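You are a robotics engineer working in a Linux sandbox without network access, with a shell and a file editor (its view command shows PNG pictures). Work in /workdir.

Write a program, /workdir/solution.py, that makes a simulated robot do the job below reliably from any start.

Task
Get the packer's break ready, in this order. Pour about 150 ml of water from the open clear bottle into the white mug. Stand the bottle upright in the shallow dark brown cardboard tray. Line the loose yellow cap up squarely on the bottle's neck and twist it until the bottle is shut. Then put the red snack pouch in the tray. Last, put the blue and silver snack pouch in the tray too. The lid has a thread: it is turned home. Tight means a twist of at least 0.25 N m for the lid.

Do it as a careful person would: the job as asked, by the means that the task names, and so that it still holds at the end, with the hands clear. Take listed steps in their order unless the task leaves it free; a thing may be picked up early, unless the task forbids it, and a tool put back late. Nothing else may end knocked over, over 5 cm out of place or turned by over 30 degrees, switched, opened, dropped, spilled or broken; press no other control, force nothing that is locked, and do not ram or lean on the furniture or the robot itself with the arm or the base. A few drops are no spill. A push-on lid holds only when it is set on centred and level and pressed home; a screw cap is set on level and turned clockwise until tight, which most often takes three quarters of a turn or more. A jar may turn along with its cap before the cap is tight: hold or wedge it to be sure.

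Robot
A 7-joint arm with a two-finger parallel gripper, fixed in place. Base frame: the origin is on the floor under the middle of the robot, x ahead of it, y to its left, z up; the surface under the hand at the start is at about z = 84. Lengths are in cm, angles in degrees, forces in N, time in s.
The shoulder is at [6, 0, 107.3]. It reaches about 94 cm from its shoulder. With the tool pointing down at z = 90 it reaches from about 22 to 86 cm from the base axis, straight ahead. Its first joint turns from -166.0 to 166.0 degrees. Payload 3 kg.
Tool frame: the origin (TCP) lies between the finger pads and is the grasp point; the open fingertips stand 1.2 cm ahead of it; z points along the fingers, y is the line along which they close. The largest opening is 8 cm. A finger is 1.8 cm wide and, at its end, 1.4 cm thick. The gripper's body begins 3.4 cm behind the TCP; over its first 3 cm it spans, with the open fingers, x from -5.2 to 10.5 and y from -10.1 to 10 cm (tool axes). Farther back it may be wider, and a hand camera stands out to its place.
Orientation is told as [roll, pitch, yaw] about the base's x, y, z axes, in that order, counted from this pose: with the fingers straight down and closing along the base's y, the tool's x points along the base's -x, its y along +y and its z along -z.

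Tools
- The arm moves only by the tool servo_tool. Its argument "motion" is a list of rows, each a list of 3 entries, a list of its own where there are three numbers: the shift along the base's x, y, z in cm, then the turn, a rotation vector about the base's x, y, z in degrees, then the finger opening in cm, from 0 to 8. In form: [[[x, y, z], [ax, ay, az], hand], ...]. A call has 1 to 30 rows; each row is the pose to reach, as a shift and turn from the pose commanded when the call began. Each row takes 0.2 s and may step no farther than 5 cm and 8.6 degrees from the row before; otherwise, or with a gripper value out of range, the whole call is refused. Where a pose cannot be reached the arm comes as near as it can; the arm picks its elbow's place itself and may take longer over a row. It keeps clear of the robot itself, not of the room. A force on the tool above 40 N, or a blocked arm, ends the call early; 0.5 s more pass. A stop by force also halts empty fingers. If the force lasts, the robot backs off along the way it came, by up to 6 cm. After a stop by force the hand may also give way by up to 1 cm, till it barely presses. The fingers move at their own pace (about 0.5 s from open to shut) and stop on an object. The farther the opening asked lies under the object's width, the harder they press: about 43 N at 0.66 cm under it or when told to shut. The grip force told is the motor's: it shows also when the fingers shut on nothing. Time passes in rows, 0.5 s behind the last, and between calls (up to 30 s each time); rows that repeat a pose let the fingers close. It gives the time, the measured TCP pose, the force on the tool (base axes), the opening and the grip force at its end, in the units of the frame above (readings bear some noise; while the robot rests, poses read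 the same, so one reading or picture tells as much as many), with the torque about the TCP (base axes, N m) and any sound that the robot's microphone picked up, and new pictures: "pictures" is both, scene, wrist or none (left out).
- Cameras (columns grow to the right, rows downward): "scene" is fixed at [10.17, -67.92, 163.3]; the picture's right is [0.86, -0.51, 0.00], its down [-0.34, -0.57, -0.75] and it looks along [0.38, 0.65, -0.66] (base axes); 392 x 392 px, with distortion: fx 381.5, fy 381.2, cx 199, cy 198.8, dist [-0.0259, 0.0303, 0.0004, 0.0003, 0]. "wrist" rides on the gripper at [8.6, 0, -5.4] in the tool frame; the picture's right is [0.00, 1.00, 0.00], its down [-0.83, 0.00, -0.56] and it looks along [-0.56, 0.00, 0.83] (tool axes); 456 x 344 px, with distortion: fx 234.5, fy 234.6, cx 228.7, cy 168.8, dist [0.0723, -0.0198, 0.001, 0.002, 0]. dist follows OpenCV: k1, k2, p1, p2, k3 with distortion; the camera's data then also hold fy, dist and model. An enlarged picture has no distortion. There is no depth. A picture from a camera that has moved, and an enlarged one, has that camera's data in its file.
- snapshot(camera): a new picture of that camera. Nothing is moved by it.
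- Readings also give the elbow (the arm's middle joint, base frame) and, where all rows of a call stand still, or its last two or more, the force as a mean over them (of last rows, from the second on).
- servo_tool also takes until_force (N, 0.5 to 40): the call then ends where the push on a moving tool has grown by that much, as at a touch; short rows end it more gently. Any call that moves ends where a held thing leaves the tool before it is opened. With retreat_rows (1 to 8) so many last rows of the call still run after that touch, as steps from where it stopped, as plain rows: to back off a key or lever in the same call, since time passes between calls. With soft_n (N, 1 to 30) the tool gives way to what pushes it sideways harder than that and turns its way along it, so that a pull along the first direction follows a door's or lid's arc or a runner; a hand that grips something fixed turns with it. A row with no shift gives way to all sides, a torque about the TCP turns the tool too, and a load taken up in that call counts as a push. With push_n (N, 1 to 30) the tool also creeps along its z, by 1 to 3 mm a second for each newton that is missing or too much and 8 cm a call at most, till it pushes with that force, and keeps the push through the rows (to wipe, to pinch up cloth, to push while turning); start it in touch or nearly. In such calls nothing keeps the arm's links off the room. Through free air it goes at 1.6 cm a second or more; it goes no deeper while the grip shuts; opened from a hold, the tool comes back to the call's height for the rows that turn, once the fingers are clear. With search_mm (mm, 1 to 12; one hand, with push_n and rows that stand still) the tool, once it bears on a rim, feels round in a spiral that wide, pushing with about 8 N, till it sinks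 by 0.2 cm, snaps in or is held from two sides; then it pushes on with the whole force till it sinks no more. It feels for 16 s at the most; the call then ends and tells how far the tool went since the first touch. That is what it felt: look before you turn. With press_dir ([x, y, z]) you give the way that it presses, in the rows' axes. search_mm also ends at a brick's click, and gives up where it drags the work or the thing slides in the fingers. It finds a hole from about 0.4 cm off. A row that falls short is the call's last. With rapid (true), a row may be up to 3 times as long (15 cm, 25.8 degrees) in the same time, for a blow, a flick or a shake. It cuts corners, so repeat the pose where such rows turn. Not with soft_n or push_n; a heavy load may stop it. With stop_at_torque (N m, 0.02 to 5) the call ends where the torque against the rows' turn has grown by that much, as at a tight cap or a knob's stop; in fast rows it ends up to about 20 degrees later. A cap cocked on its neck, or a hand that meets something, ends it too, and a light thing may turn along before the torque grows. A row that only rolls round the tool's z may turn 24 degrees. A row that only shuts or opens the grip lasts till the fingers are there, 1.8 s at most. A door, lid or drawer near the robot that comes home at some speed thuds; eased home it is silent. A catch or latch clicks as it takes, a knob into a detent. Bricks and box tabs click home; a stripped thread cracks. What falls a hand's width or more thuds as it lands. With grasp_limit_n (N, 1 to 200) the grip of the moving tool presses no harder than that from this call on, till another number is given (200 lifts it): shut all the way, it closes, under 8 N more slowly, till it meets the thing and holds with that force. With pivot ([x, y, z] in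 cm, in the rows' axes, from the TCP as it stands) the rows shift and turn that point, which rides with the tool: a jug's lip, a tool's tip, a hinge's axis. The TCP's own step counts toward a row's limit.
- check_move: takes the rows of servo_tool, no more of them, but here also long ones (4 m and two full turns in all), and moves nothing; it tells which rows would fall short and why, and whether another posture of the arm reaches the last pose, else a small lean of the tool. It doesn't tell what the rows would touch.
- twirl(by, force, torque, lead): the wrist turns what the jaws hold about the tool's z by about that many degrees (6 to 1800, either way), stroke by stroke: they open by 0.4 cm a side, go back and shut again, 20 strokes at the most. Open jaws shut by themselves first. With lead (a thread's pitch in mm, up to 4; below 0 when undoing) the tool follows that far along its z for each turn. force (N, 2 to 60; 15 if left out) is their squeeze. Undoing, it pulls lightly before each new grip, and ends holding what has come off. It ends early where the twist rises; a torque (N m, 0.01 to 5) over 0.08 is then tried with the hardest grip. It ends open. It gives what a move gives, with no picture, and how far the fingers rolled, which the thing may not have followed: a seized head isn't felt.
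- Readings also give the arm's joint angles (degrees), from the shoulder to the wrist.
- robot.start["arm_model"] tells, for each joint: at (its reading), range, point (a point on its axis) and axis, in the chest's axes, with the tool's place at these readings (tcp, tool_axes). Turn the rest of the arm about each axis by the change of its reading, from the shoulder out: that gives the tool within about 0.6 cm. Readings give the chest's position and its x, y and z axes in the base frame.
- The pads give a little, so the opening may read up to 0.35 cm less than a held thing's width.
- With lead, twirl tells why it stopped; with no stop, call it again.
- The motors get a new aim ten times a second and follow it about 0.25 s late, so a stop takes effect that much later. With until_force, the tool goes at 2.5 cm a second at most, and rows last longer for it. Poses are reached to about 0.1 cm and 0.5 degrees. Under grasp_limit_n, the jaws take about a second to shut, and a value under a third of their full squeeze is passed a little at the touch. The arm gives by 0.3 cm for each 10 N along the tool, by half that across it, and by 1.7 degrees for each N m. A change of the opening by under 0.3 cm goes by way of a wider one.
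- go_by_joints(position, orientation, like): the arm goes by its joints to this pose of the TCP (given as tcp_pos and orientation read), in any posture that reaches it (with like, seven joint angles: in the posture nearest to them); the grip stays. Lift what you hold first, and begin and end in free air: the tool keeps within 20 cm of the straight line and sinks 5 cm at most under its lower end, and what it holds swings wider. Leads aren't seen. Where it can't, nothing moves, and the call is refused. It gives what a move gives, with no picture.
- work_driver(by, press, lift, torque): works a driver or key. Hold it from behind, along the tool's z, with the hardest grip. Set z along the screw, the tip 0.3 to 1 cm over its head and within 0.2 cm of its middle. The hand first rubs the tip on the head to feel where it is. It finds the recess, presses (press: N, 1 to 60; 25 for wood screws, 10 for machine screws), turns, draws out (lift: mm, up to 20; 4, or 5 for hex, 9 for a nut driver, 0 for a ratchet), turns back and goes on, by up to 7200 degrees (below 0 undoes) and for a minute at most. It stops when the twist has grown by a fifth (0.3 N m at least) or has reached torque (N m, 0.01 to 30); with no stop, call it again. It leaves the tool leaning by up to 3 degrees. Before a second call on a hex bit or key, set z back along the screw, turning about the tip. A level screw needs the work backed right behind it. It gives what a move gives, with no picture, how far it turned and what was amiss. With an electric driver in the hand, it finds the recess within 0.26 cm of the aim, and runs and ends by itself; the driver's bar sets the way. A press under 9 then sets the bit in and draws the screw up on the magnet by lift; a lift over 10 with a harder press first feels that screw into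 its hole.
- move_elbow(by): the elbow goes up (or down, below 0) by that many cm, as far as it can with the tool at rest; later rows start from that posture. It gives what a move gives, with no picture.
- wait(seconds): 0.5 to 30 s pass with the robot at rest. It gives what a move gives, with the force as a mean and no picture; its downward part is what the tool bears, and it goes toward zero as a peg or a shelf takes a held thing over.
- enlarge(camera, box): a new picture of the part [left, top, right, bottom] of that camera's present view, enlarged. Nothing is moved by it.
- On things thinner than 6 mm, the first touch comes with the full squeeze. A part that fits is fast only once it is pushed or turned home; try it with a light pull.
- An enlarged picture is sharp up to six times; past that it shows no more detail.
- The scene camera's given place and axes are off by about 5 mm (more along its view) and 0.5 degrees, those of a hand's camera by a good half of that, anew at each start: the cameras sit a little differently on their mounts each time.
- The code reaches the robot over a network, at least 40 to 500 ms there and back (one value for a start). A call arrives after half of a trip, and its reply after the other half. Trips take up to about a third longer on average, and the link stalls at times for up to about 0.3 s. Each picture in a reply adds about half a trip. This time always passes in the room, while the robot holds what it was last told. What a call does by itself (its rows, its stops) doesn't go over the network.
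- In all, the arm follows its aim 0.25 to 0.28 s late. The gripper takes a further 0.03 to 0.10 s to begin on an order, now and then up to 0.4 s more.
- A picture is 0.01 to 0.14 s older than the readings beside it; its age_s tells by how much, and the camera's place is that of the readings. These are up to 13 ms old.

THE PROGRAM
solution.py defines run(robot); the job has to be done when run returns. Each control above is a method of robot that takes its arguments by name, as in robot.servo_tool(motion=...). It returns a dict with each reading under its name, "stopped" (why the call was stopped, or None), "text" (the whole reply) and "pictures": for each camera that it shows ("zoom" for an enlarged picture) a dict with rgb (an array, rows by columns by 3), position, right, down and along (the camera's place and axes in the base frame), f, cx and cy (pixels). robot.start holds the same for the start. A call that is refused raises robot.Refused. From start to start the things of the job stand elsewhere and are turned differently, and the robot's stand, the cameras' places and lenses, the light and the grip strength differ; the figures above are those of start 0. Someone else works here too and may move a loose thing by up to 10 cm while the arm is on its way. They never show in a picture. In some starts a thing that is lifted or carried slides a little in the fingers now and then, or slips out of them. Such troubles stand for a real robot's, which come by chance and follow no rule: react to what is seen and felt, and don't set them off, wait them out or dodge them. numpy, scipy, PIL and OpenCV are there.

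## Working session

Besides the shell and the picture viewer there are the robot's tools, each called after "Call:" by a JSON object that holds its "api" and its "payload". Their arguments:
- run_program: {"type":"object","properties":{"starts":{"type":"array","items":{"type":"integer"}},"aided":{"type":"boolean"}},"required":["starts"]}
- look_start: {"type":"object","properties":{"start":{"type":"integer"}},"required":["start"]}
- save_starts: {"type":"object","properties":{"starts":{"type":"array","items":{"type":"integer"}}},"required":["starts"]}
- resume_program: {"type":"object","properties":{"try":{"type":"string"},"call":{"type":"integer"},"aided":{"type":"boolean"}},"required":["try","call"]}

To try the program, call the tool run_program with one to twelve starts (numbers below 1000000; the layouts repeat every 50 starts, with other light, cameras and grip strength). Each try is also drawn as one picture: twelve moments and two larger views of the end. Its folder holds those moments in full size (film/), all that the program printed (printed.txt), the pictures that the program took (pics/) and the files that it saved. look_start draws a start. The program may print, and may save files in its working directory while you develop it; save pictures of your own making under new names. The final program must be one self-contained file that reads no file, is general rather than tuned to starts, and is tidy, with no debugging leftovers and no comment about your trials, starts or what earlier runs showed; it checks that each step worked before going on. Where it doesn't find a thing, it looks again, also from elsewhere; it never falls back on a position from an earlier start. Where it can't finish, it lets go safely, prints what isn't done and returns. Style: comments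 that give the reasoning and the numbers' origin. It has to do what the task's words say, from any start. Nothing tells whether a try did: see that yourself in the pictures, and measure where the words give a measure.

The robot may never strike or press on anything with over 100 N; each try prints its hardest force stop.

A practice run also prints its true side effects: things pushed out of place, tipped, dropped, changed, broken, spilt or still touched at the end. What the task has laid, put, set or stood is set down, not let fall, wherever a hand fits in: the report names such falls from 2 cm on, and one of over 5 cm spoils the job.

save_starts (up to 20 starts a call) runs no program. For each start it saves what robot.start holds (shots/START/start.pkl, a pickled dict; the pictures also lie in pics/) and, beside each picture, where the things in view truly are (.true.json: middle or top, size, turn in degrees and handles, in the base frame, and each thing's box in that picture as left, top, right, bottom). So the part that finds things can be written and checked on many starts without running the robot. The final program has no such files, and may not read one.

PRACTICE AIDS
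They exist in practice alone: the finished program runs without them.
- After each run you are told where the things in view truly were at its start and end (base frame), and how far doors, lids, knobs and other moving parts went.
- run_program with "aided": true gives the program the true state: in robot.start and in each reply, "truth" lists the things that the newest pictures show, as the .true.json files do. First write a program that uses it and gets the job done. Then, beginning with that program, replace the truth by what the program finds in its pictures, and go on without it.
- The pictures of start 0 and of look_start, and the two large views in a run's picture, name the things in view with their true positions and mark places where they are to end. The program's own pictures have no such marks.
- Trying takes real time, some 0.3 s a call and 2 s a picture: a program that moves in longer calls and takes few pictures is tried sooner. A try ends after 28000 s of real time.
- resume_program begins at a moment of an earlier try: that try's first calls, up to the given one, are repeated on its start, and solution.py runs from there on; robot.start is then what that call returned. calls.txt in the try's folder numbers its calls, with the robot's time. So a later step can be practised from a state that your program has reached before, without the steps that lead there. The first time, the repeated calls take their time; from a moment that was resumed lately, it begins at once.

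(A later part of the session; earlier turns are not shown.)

```bash
cd /workdir && ls -la src dev && wc -l src/*.py
```

```text
dev:
total 21400
drwxr-xr-x 2 agent agent    4096 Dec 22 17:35 .
drwxr-xr-x 8 agent agent    4096 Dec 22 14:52 ..
-rw-r--r-- 1 agent agent     680 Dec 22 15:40 aid.py
-rw-r--r-- 1 agent agent    2422 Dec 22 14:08 base.py
-rw-r--r-- 1 agent agent   95528 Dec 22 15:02 benchmap.npy
-rw-r--r-- 1 agent agent     309 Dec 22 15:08 build.py
-rw-r--r-- 1 agent agent     802 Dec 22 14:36 common.py
-rw-r--r-- 1 agent agent     233 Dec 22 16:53 e1.py
-rw-r--r-- 1 agent agent    1740 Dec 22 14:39 e_pouch.py
-rw-r--r-- 1 agent agent    1412 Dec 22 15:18 e_pouch2.py
-rw-r--r-- 1 agent agent    1738 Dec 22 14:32 e_survey.py
-rw-r--r-- 1 agent agent    9065 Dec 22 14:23 exp_wedge.py
-rw-r--r-- 1 agent agent 4370065 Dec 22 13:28 grid_scene0.png
-rw-r--r-- 1 agent agent 4306650 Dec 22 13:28 grid_scene1.png
-rw-r--r-- 1 agent agent 3980822 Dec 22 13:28 grid_wrist0.png
-rw-r--r-- 1 agent agent 3981687 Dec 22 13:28 grid_wrist1.png
-rw-r--r-- 1 agent agent    3846 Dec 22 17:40 hook.py
-rw-r--r-- 1 agent agent 4316650 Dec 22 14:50 hull.pkl
-rw-r--r-- 1 agent agent    4452 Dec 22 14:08 k.py
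-rw-r--r-- 1 agent agent    2030 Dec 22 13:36 kin0.py
-rw-r--r-- 1 agent agent   15751 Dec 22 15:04 lay.pkl
-rw-r--r-- 1 agent agent    1151 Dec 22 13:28 layouts.txt
-rw-r--r-- 1 agent agent    1128 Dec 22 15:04 mklay.py
-rw-r--r-- 1 agent agent    1161 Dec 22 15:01 mkmap.py
-rw-r--r-- 1 agent agent     813 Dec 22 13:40 mont.py
-rw-r--r-- 1 agent agent    1831 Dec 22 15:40 pt.py
-rw-r--r-- 1 agent agent    1609 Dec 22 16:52 sh.py
-rw-r--r-- 1 agent agent     419 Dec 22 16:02 sub.py
-rw-r--r-- 1 agent agent  663317 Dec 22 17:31 t.png
-rw-r--r-- 1 agent agent     531 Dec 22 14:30 t1.py
-rw-r--r-- 1 agent agent     787 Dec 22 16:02 t10.py
-rw-r--r-- 1 agent agent     949 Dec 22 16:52 t11.py
-rw-r--r-- 1 agent agent     599 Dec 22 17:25 t12.py
-rw-r--r-- 1 agent agent    1106 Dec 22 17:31 t13.py
-rw-r--r-- 1 agent agent     579 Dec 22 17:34 t14.py
-rw-r--r-- 1 agent agent     845 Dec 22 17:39 t15.py
-rw-r--r-- 1 agent agent     663 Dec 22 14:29 t2.py
-rw-r--r-- 1 agent agent     227 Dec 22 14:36 t3.py
-rw-r--r-- 1 agent agent    2180 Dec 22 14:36 t4.py
-rw-r--r-- 1 agent agent    3576 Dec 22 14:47 t5.py
-rw-r--r-- 1 agent agent    2421 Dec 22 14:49 t6.py
-rw-r--r-- 1 agent agent    2409 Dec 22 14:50 t7.py
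-rw-r--r-- 1 agent agent    2052 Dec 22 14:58 t8.py
-rw-r--r-- 1 agent agent     395 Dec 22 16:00 t9.py
-rw-r--r-- 1 agent agent     987 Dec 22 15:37 top.py
-rw-r--r-- 1 agent agent    1822 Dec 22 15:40 vt.py
-rw-r--r-- 1 agent agent    1276 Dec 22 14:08 x.py

src:
total 100
drwxr-xr-x 2 agent agent  4096 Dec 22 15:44 .
drwxr-xr-x 8 agent agent  4096 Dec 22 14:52 ..
-rw-r--r-- 1 agent agent  4236 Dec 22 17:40 p0_head.py
-rw-r--r-- 1 agent agent 15089 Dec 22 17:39 p1_see.py
-rw-r--r-- 1 agent agent 16494 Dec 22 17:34 p2_plan.py
-rw-r--r-- 1 agent agent  9974 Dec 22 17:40 p3_ways.py
-rw-r--r-- 1 agent agent  2951 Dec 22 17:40 p4_arm.py
-rw-r--r-- 1 agent agent 12701 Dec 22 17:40 p5_skills.py
-rw-r--r-- 1 agent agent 12462 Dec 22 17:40 p6_job.py
  115 src/p0_head.py
  287 src/p1_see.py
  305 src/p2_plan.py
  198 src/p3_ways.py
   62 src/p4_arm.py
  247 src/p5_skills.py
  257 src/p6_job.py
 1471 total
```

```bash
cd /workdir && cut -c1-220 src/p0_head.py
```

```text
"""Get the packer's break ready.

Lengths are in cm, angles in degrees, forces in N, all in the robot's base frame.
"""
import copy
import warnings
from collections import namedtuple
from itertools import product
from operator import itemgetter

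import cv2
import numpy as np
from scipy import ndimage
from scipy.optimize import minimize
from scipy.spatial.transform import Rotation

# ------------------------------------------------------------------ the things, as measured

BENCH = 84.0                                # height of the bench top, from the robot's data
BOTTLE_RADIUS, BOTTLE_HEIGHT = 3.2, 21.3
RING_RADIUS, RING_HEIGHT = 1.46, 19.85      # the yellow seal ring that stays on the neck
MUG_RADIUS, MUG_HEIGHT = 3.9, 9.5
TRAY_HALF = np.array([10.0, 6.5])           # half its length and width, outside
TRAY_HEIGHT, TRAY_CARD = 5.5, 0.4           # floor and walls are of the same card
CAP_RADIUS, CAP_HEIGHT = 1.6, 1.3
CAP_BEVEL = 0.27                            # its rounded top edge looks that much smaller
# A pouch is a stack of ovals that ends in a seam along its own x, bent over toward its -y.
# Each row: height, x and y of the middle, half width, half thickness.
POUCH_SLICES = {
    'red': np.array([[0, 0.15, 0, 3.05, 2.3], [5.5, 0.3, 0.1, 2.55, 2.0], [8.5, 0.35, -0.2, 2.85, 2.05],
                     [11.5, 0.15, -1.0, 3.0, 1.2], [13.9, -0.3, -1.55, 2.9, 0.4]]),
    'blue': np.array([[0, -0.2, 0, 2.6, 2.2], [4.5, -0.3, 0, 2.6, 2.2], [7.3, -0.3, -0.5, 2.65, 1.75],
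                      [9.3, 0, -0.9, 2.9, 1.35], [10.9, 0.3, -1.75, 2.9, 0.35]])}
LYING = 2.3                                 # height of a lying pouch's axis
POUCH_WAIST = {'red': 7.2, 'blue': 5.0}     # up to here a pouch keeps its thickness


class Trouble(Exception):
    """A step cannot be carried out as things stand."""


# ------------------------------------------------------------------ geometry

UP = np.array([0.0, 0.0, 1.0])
FINGERS_DOWN = np.diag([-1.0, 1.0, -1.0])   # the tool's axes at orientation [0, 0, 0]


def turn(axis, degrees):
    """Rotation matrices about axis 0, 1 or 2, for one angle or an array of them."""
    angle = np.radians(np.asarray(degrees, float))
    i, j = (axis + 1) % 3, (axis + 2) % 3
    matrix = np.zeros(angle.shape + (3, 3))
    matrix[..., axis, axis] = 1
    matrix[..., i, i] = matrix[..., j, j] = np.cos(angle)
    matrix[..., j, i] = np.sin(angle)
    matrix[..., i, j] = -np.sin(angle)
    return matrix


def turn_by(vector):
    return Rotation.from_rotvec(np.radians(vector)).as_matrix()


def turn_between(start, end):
    """The rotation vector, in base axes, that takes the axes `start` to `end`."""
    return np.degrees(Rotation.from_matrix(end @ np.swapaxes(start, -1, -2)).as_rotvec())


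def length(vectors):
    return np.linalg.norm(vectors, axis=-1)


def righting(up):
    """The rotation vector that makes a unit vector point straight up."""
    axis = np.cross(up, UP)
    return axis * (np.degrees(np.arctan2(length(axis), up[..., 2])) / (length(axis) + 1e-9))[..., None]


def heading(degrees):
    """Level unit vectors."""
    return turn(2, degrees)[..., 0]


def circle(radius, height=0.0, count=24):
    return radius * heading(np.arange(count) * 360 / count) + height * UP


def place_at(foot, yaw=0.0, tip=0.0):
    """A thing's place: its foot's x, y and z, its yaw, and how far it is tipped about its own x."""
    return np.array([*foot[:3], yaw, tip])


def axes_of(place):
    return turn(2, place[..., 3]) @ turn(0, place[..., 4])


def placed(points, place):
    """Where a thing's own points are when it has this place, or each of many places."""
    return points @ np.swapaxes(axes_of(place), -1, -2) + place[..., None, :3]


def ramp(value, zero_at, one_at):
    return np.clip((value - zero_at) / (one_at - zero_at), 0, 1)


def pouch_skin(name, heights, grown=0.0):
    """Points round a pouch at these heights, `grown` cm outside its skin."""
    slices = POUCH_SLICES[name]
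    rings = []
    for z in heights:
        x, y, wide, thick = (np.interp(z, slices[:, 0], column) for column in slices.T[1:])
        rings.append(circle(1, count=14) * np.maximum([wide + grown, thick + grown, 0], 0) + [x, y, z])
    return np.concatenate(rings)
```

```bash
cd /workdir && cat src/p1_see.py
```

```text
# ------------------------------------------------------------------ pictures

# The wrist camera on the hand, from the robot's data: its place, and its right, down and along.
CAMERA_AT = np.array([8.64, 0.0, -5.39])
CAMERA_AXES = np.array([[0, 1, 0], [-0.8269, 0, -0.5624], [-0.5624, 0, 0.8269]])


def grey_of(pictures):
    """What grey looks like to a camera: floor, fingers and robot make up its pale pixels."""
    rgb = np.concatenate([picture['rgb'][::3, ::3].reshape(-1, 3) for picture in pictures]).astype(float)
    grey = np.median(rgb[(rgb.min(1) > 0.65 * rgb.max(1)) & (rgb.max(1) > np.median(rgb))], axis=0)
    return grey / grey[1]


def through_lens(picture, seen):
    """Pixels of points that are given in a camera's own axes."""
    depth = np.maximum(seen[..., 2], 0.01)
    x, y = seen[..., 0] / depth, seen[..., 1] / depth
    k1, k2, p1, p2 = picture.get('dist', np.zeros(4))[:4]
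    x, y = np.clip(x, -9, 9), np.clip(y, -9, 9)
    r2 = np.minimum(x * x + y * y, 2.5)     # beyond the corners the polynomial would fold back
    gain = 1 + k1 * r2 + k2 * r2 * r2
    u = picture['f'] * (x * gain + 2 * p1 * x * y + p2 * (r2 + 2 * x * x))
    v = picture.get('fy', picture['f']) * (y * gain + 2 * p2 * x * y + p1 * (r2 + 2 * y * y))
    return np.stack([u + picture['cx'], v + picture['cy']], axis=-1) - 0.5     # to pixel centres


def sample(image, pixels):
    """Values between the pixels; NaN outside the picture."""
    return ndimage.map_coordinates(image, [pixels[..., 1], pixels[..., 0]], order=1, cval=np.nan)


def climb(score, start, steps):
    """The parameters near `start` with the highest score."""
    simplex = np.vstack([start, start + np.diag(steps)])
    return minimize(lambda x: -score(x), start, method='Nelder-Mead',
                    options={'initial_simplex': simplex, 'xatol': 0.002, 'fatol': 1e-4}).x


def camera_seat(pictures):
    """How the wrist camera sits off its stated place: [right, down, along, roll].

    It is off by more than the cap has play on the neck. The open hand's dark pads stay
    put while the bench goes by, so the median picture shows them as a sharp target.
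    """
    shade = np.median([np.log(picture['rgb'].mean(-1) + 8) for picture in pictures], axis=0)
    pad = np.array([[0.9, 4, 1.1], [0.9, 4.93, 1.1], [0.9, 4.93, -0.35],
                    [-1.06, 4.93, -0.35], [-1.06, 4, -0.35]])   # its outline, in tool axes
    corners = (np.array([pad, pad[::-1] * [1, -1, 1]]) - CAMERA_AT) @ CAMERA_AXES.T
    along = np.linspace(0.15, 0.85, 8)[:, None, None, None]

    def contrast(seat, image, gap):
        pixels = through_lens(pictures[0], (corners - seat[:3]) @ turn(2, seat[3]))
        edges = np.diff(pixels, axis=1)
        outward = gap * edges[..., ::-1] * [1, -1] / length(edges)[..., None]
        points = pixels[:, :-1] + along * edges
        return np.nan_to_num(np.tanh(sample(image, points + outward) - sample(image, points - outward))).mean()

    seat = np.zeros(4)
    for gap in (8, 4, 2, 1):                # pixels: from coarse to fine
        image = cv2.GaussianBlur(shade, (0, 0), 0.7 * gap)
        seat = climb(lambda s: contrast(s, image, gap), seat, [0.03 * gap] * 3 + [0.3])
    return seat


class View:
    """A picture, its camera's true pose, and how much each pixel looks like each paint."""

    def __init__(self, picture, grey, seat=np.zeros(4)):
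        axes = np.array([picture['right'], picture['down'], picture['along']])
        self.picture = picture
        self.position = picture['position'] + seat[:3] @ axes
        self.axes = turn(2, -seat[3]) @ axes
        # Colours are freed of the camera's cast and scaled so that the wood's red is 1.
        rgb = cv2.GaussianBlur((picture['rgb'] / grey).astype(np.float32), (0, 0), 0.5)
        wood = rgb[..., 0][rgb[..., 0] > 2.5 * rgb[..., 2] + 15]
        self.rgb = rgb / float(np.median(wood) if wood.size > 2000 else 1.5 * rgb.mean())
        self.clear = np.ones(rgb.shape[:2], np.uint8)

        r, g, b = np.moveaxis(self.rgb, -1, 0)
        value, pale = self.rgb.max(-1), self.rgb.min(-1)
        chroma = value - pale
        saturation = chroma / (value + 0.02)
        hue = np.degrees(np.arctan2(0.866 * (g - b), r - (g + b) / 2))
        # The wood has hue 35 at saturation 0.88 and gets redder where glare pales it.
        # Tint counts from that line: wood 0 +- 2, tray 8, cap and cream 10 to 19, red -27.
        tint = hue - 35.2 - 21 * (saturation - 0.88)
        yellowish = ramp(tint, 3, 9) * ramp(tint, 32, 24)
        red = ramp(tint, -8, -16) * ramp(tint, -60, -45) * ramp(saturation, 0.35, 0.55)
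        cream = yellowish * ramp(saturation, 0.12, 0.2) * ramp(saturation, 0.75, 0.6)
        blue = ramp((b - r) / (value + 0.1), 0.1, 0.3) * ramp((g - r) / (value + 0.1), 0.05, 0.15)
        self.paints = {
            'yellow': yellowish * np.minimum(chroma, 0.8) / 0.8,
            'cap': yellowish * np.maximum(ramp(chroma, 0.6, 0.85),
                                          ramp(saturation, 0.55, 0.7) * ramp(value, 0.12, 0.25)),
            'white': np.log(pale + 0.4) * ramp(saturation, 0.45, 0.2).clip(pale < 0.6, 1),
            'grey': ramp(saturation, 0.4, 0.2),
            'card': ramp(saturation, 0.72, 0.52) * ramp(saturation, 0.12, 0.22)
            * ramp(value, 1.15, 0.9) * ramp(tint, 20, 15),
            'red': red,
            'red or cream': cv2.morphologyEx(np.maximum(red, cream), cv2.MORPH_CLOSE, np.ones((3, 3))),
            'blue': blue,
            'blue or silver': np.maximum(blue, ramp(saturation, 0.55, 0.35))}

    def pixels(self, points):
        return through_lens(self.picture, (points - self.position) @ self.axes.T)

    def pixel_size(self, point):
        return length(point - self.position) / self.picture['f']

    def hide(self, points):
        """Leave out what lies behind a convex body, such as a finger or what the hand holds."""
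        outline = cv2.convexHull(self.pixels(points).round().astype(np.int32))
        cv2.fillConvexPoly(self.clear, outline, 0)
        for paint in self.paints.values():
            paint[self.clear == 0] = np.nan

    def read(self, paint, points):
        return sample(self.paints[paint], self.pixels(points))


def finger_corners(opening):
    """Two convex bodies, in tool axes, that cover the fingers with 2 mm to spare."""
    finger = np.array([[x, opening / 2 + y, z] for x in (-1.2, 1.2)
                       for y, z in ((-0.3, 1.3), (1.6, 1.3), (-0.3, -0.6), (0.6, -3.4), (3.0, -3.4))])
    return [finger, finger * [1, -1, 1]]


def outline_of(name):
    """Points, in its own axes, of a convex body that covers a carried thing."""
    if name in POUCH_SLICES:
        return pouch_skin(name, POUCH_SLICES[name][:, 0], 0.5)
    rings = {'bottle': ((3.3, 0), (3.3, 12), (1.4, BOTTLE_HEIGHT)), 'cap': ((1.9, 0), (1.9, CAP_HEIGHT))}
    return np.concatenate([circle(*ring) for ring in rings[name]])


# ------------------------------------------------------------------ finding the things
# Each *_match takes a view, an array of places and a gap in cm. It returns, for each place,
# a row of probes that are near 1 where the picture agrees and NaN where it shows nothing.

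def outline_match(view, paint, places, gap, edge, outward, height, bevel=0.0):
    """Paint just inside an upright prism's outline and none just outside.

    Where a wall faces the camera the outline is its foot, elsewhere its top.
    """
    edge, outward = placed(edge, places), placed(outward, places * [0, 0, 0, 1, 1])
    top = ((view.position - edge) * outward).sum(-1) < 0
    edge += top[..., None] * (height * UP - bevel * outward)
    outward[..., 2] = np.where(top, 0.7, -0.7)
    return view.read(paint, edge - gap * outward) - view.read(paint, edge + gap * outward)


def ridge_match(view, paint, places, gap, radius, height):
    """By how much a level circle has more of a paint than its inner and outer side."""
    inner, on, outer = (view.read(paint, placed(circle(radius + side, height), places))
                        for side in (-gap, 0, gap))
    return on - inner, on - outer


def cap_match(view, places, gap):
    return outline_match(view, 'cap', places, gap, circle(CAP_RADIUS), circle(1), CAP_HEIGHT, CAP_BEVEL)


def tray_match(view, places, gap):
    outward = np.repeat(circle(1, count=4), 9, axis=0)
    edge = outward + np.cross(UP, outward) * np.tile(np.linspace(-0.9, 0.9, 9), 4)[:, None]
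    return outline_match(view, 'card', places, gap, edge * [*TRAY_HALF, 0], outward, TRAY_HEIGHT)


def bottle_match(view, places, gap):
    """The clear bottle is known by its yellow ring. From close beside it, that is a band 4 mm high."""
    toward = view.position - places[:, :3] - RING_HEIGHT * UP
    if toward[:, 2].mean() > 5:
        return 2 * np.minimum(*ridge_match(view, 'yellow', places, 0.45, RING_RADIUS, RING_HEIGHT))
    places = places.copy()
    places[:, 3] = np.degrees(np.arctan2(toward[:, 1], toward[:, 0]))
    edge = np.repeat(RING_RADIUS * heading([-75, -45, -15, 15, 45, 75]), 2, axis=0) + RING_HEIGHT * UP
    outward = np.array([[0, -1, 0]] * 2 + [UP, -UP] * 4 + [[0, 1, 0]] * 2)
    edge += 0.2 * outward * UP
    return (view.read('cap', placed(edge - min(gap, 0.2) * outward, places))
            - view.read('cap', placed(edge + gap * outward, places)))


def mug_match(view, places, gap):
    """A bright rim round a colourless inside, and a handle, which gives the yaw."""
    rim = np.tanh(sum(ridge_match(view, 'white', places, 0.55, MUG_RADIUS - 0.22, MUG_HEIGHT - 0.1)))
    inside = view.read('grey', placed(circle(2.5, MUG_HEIGHT), places))
    handle = np.array([[x, 0, 7.5] for x in (5.0, 5.7, 6.4)])
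    left, on, right = (view.read('white', placed(handle + [0, y, 0], places)) for y in (-1.3, 0, 1.3))
    return np.hstack([rim * inside, np.tanh(on - np.maximum(left, right))])


def skin_match(view, paint, places, gap, name, heights):
    """Paint all over a pouch's skin and as little as can be round it."""
    inner = view.read(paint, placed(pouch_skin(name, heights, -gap), places))
    outer = view.read(paint, placed(pouch_skin(name, heights, gap), places))
    return 2 * inner - 1.6 * outer


def red_match(view, places, gap):
    band = view.read('red', placed(pouch_skin('red', (1, 7), -0.5), places))
    return np.hstack([skin_match(view, 'red or cream', places, gap, 'red', (0.5, 3, 6, 9, 11, 12.5, 13.5)), band])


def blue_match(view, places, gap):
    body = view.read('blue or silver', placed(pouch_skin('blue', (1, 4), -0.5), places))
    return np.hstack([skin_match(view, 'blue', places, gap, 'blue', (7.6, 8.6, 9.6, 10.6)), body])


# How a thing is found. Seen from above, at `height` over its foot, it has `paint` at the
# radii `on` and none at the radii `off`. That gives its place to within `spread`; `match`,
# whose model is good to `gap`, then fits it from so many `yaws` and must reach `enough`.
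Looks = namedtuple('Looks', 'paint height on off spread match gap yaws enough')
LOOKS = {
    'bottle': Looks('yellow', RING_HEIGHT, [1.5], [0.9, 2.1], 0.4, bottle_match, 0.1, 1, 0.33),
    'mug': Looks('white', MUG_HEIGHT, [3.7], [3.0, 4.4], 0.5, mug_match, 0.3, 4, 0.4),
    'tray': Looks('card', 4.0, [2, 4, 6], [13, 15], 4.0, tray_match, 0.3, 2, 0.45),
    'cap': Looks('cap', 0.7, [0.5, 1.2], [2.6], 0.8, cap_match, 0.1, 1, 0.4),
    'red': Looks('red', 5.0, [1, 2, 3], [7], 3.2, red_match, 0.3, 4, 0.6),
    'blue': Looks('blue', 9.0, [0.7, 1.5], [5], 2.4, blue_match, 0.3, 4, 0.65)}


def likely_spots(views, looks, centre, reach, count):
    """The best few [x, y] within reach of centre, from all views laid onto one level plane."""
    cell = 0.25
    span = np.arange(-reach - max(looks.off), reach + max(looks.off), cell)
    plane = centre + np.stack(np.meshgrid(span, span, [looks.height], indexing='ij'), -1)[:, :, 0]
    total, seen = np.zeros((2,) + plane.shape[:2])
    for view in views:
        paint = view.read(looks.paint, plane)
        total += np.nan_to_num(paint)
        seen += np.isfinite(paint)
    size = int(max(looks.off) / cell) + 1
    radius = cell * np.hypot(*np.mgrid[-size:size + 1, -size:size + 1])
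    on, off = (sum(abs(radius - r) < 0.7 * cell for r in radii) for radii in (looks.on, looks.off))
    response = cv2.filter2D(total / np.maximum(seen, min(len(views), 3)), -1, on / on.sum() - off / off.sum())
    peaks = (response == ndimage.maximum_filter(response, size)) & (response > 0.01)
    peaks &= length((plane - centre)[..., :2]) < reach
    return plane[peaks][np.argsort(-response[peaks])[:count], :2]


def agreement(views, looks, places, gap=0.0):
    """How well the views agree with each place. Probes keep at least 1.2 pixels from an edge."""
    probes = np.hstack([looks.match(view, places, max(gap, looks.gap, 1.2 * view.pixel_size(places[0, :3])))
                        for view in views])
    # A thing that is mostly out of sight must not win by a few lucky probes.
    least = 0.6 * probes.shape[1] / np.sqrt(len(views))
    return np.nansum(probes, 1) / np.maximum(np.isfinite(probes).sum(1), least)


def fit(views, looks, place):
    """The best place near this one and its score, by a grid that shrinks round the best."""
    shifts = np.linspace(-looks.spread, looks.spread, 9)
    step, swing = looks.spread / 4, 10.0
    turns = swing * np.arange(-4, 5) if looks.yaws > 1 else [0]
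    for _ in range(8):
        places = place + np.stack(np.meshgrid(shifts, shifts, 0, turns, 0), -1).reshape(-1, 5)
        # A lying pouch is turned about its painted part, not about its foot.
        places[:, :3] += looks.height * (axes_of(place) - axes_of(places))[..., 2]
        score = agreement(views, looks, places, step)
        place = places[score.argmax()]
        step, swing = 0.6 * step, 0.6 * swing
        shifts = step * np.arange(-2, 3)
        turns = swing * np.arange(-2, 3) if looks.yaws > 1 else [0]
    return place, score.max()


def locate(views, name, near, reach):
    """The place at which the views show a thing within reach of another place, or None."""
    looks = LOOKS[name]
    floor = near[2] - LYING * bool(near[4])
    found = [(None, looks.enough)]
    for spot in [near[:2], *likely_spots(views, looks, np.array([*near[:2], floor]), reach, 3)]:
        nearest = sorted(views, key=lambda view: length(view.position[:2] - spot))[:5]
        for k, tip in product(range(looks.yaws), (0, 90, -90) if name in POUCH_SLICES else [0]):
            guess = place_at([*spot, floor + LYING * bool(tip)], 90 * k, tip)
            guess[:2] -= looks.height * axes_of(guess)[:2, 2]
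            found.append(fit(nearest, looks, guess))
            if k == tip == 0 and found[-1][1] < looks.enough / 2:       # nothing like it is here
                break
    return max(found, key=itemgetter(1))[0]


def distance_between(name, one, other):
    """How far two places of a thing are apart. A tray's or pouch's ends count too, and are alike."""
    half_length = {'tray': TRAY_HALF[0], 'red': 1.5, 'blue': 1.5}.get(name, 0)
    return length(one[:3] - other[:3]) + half_length * abs(heading(one[3] - other[3])[1])
```

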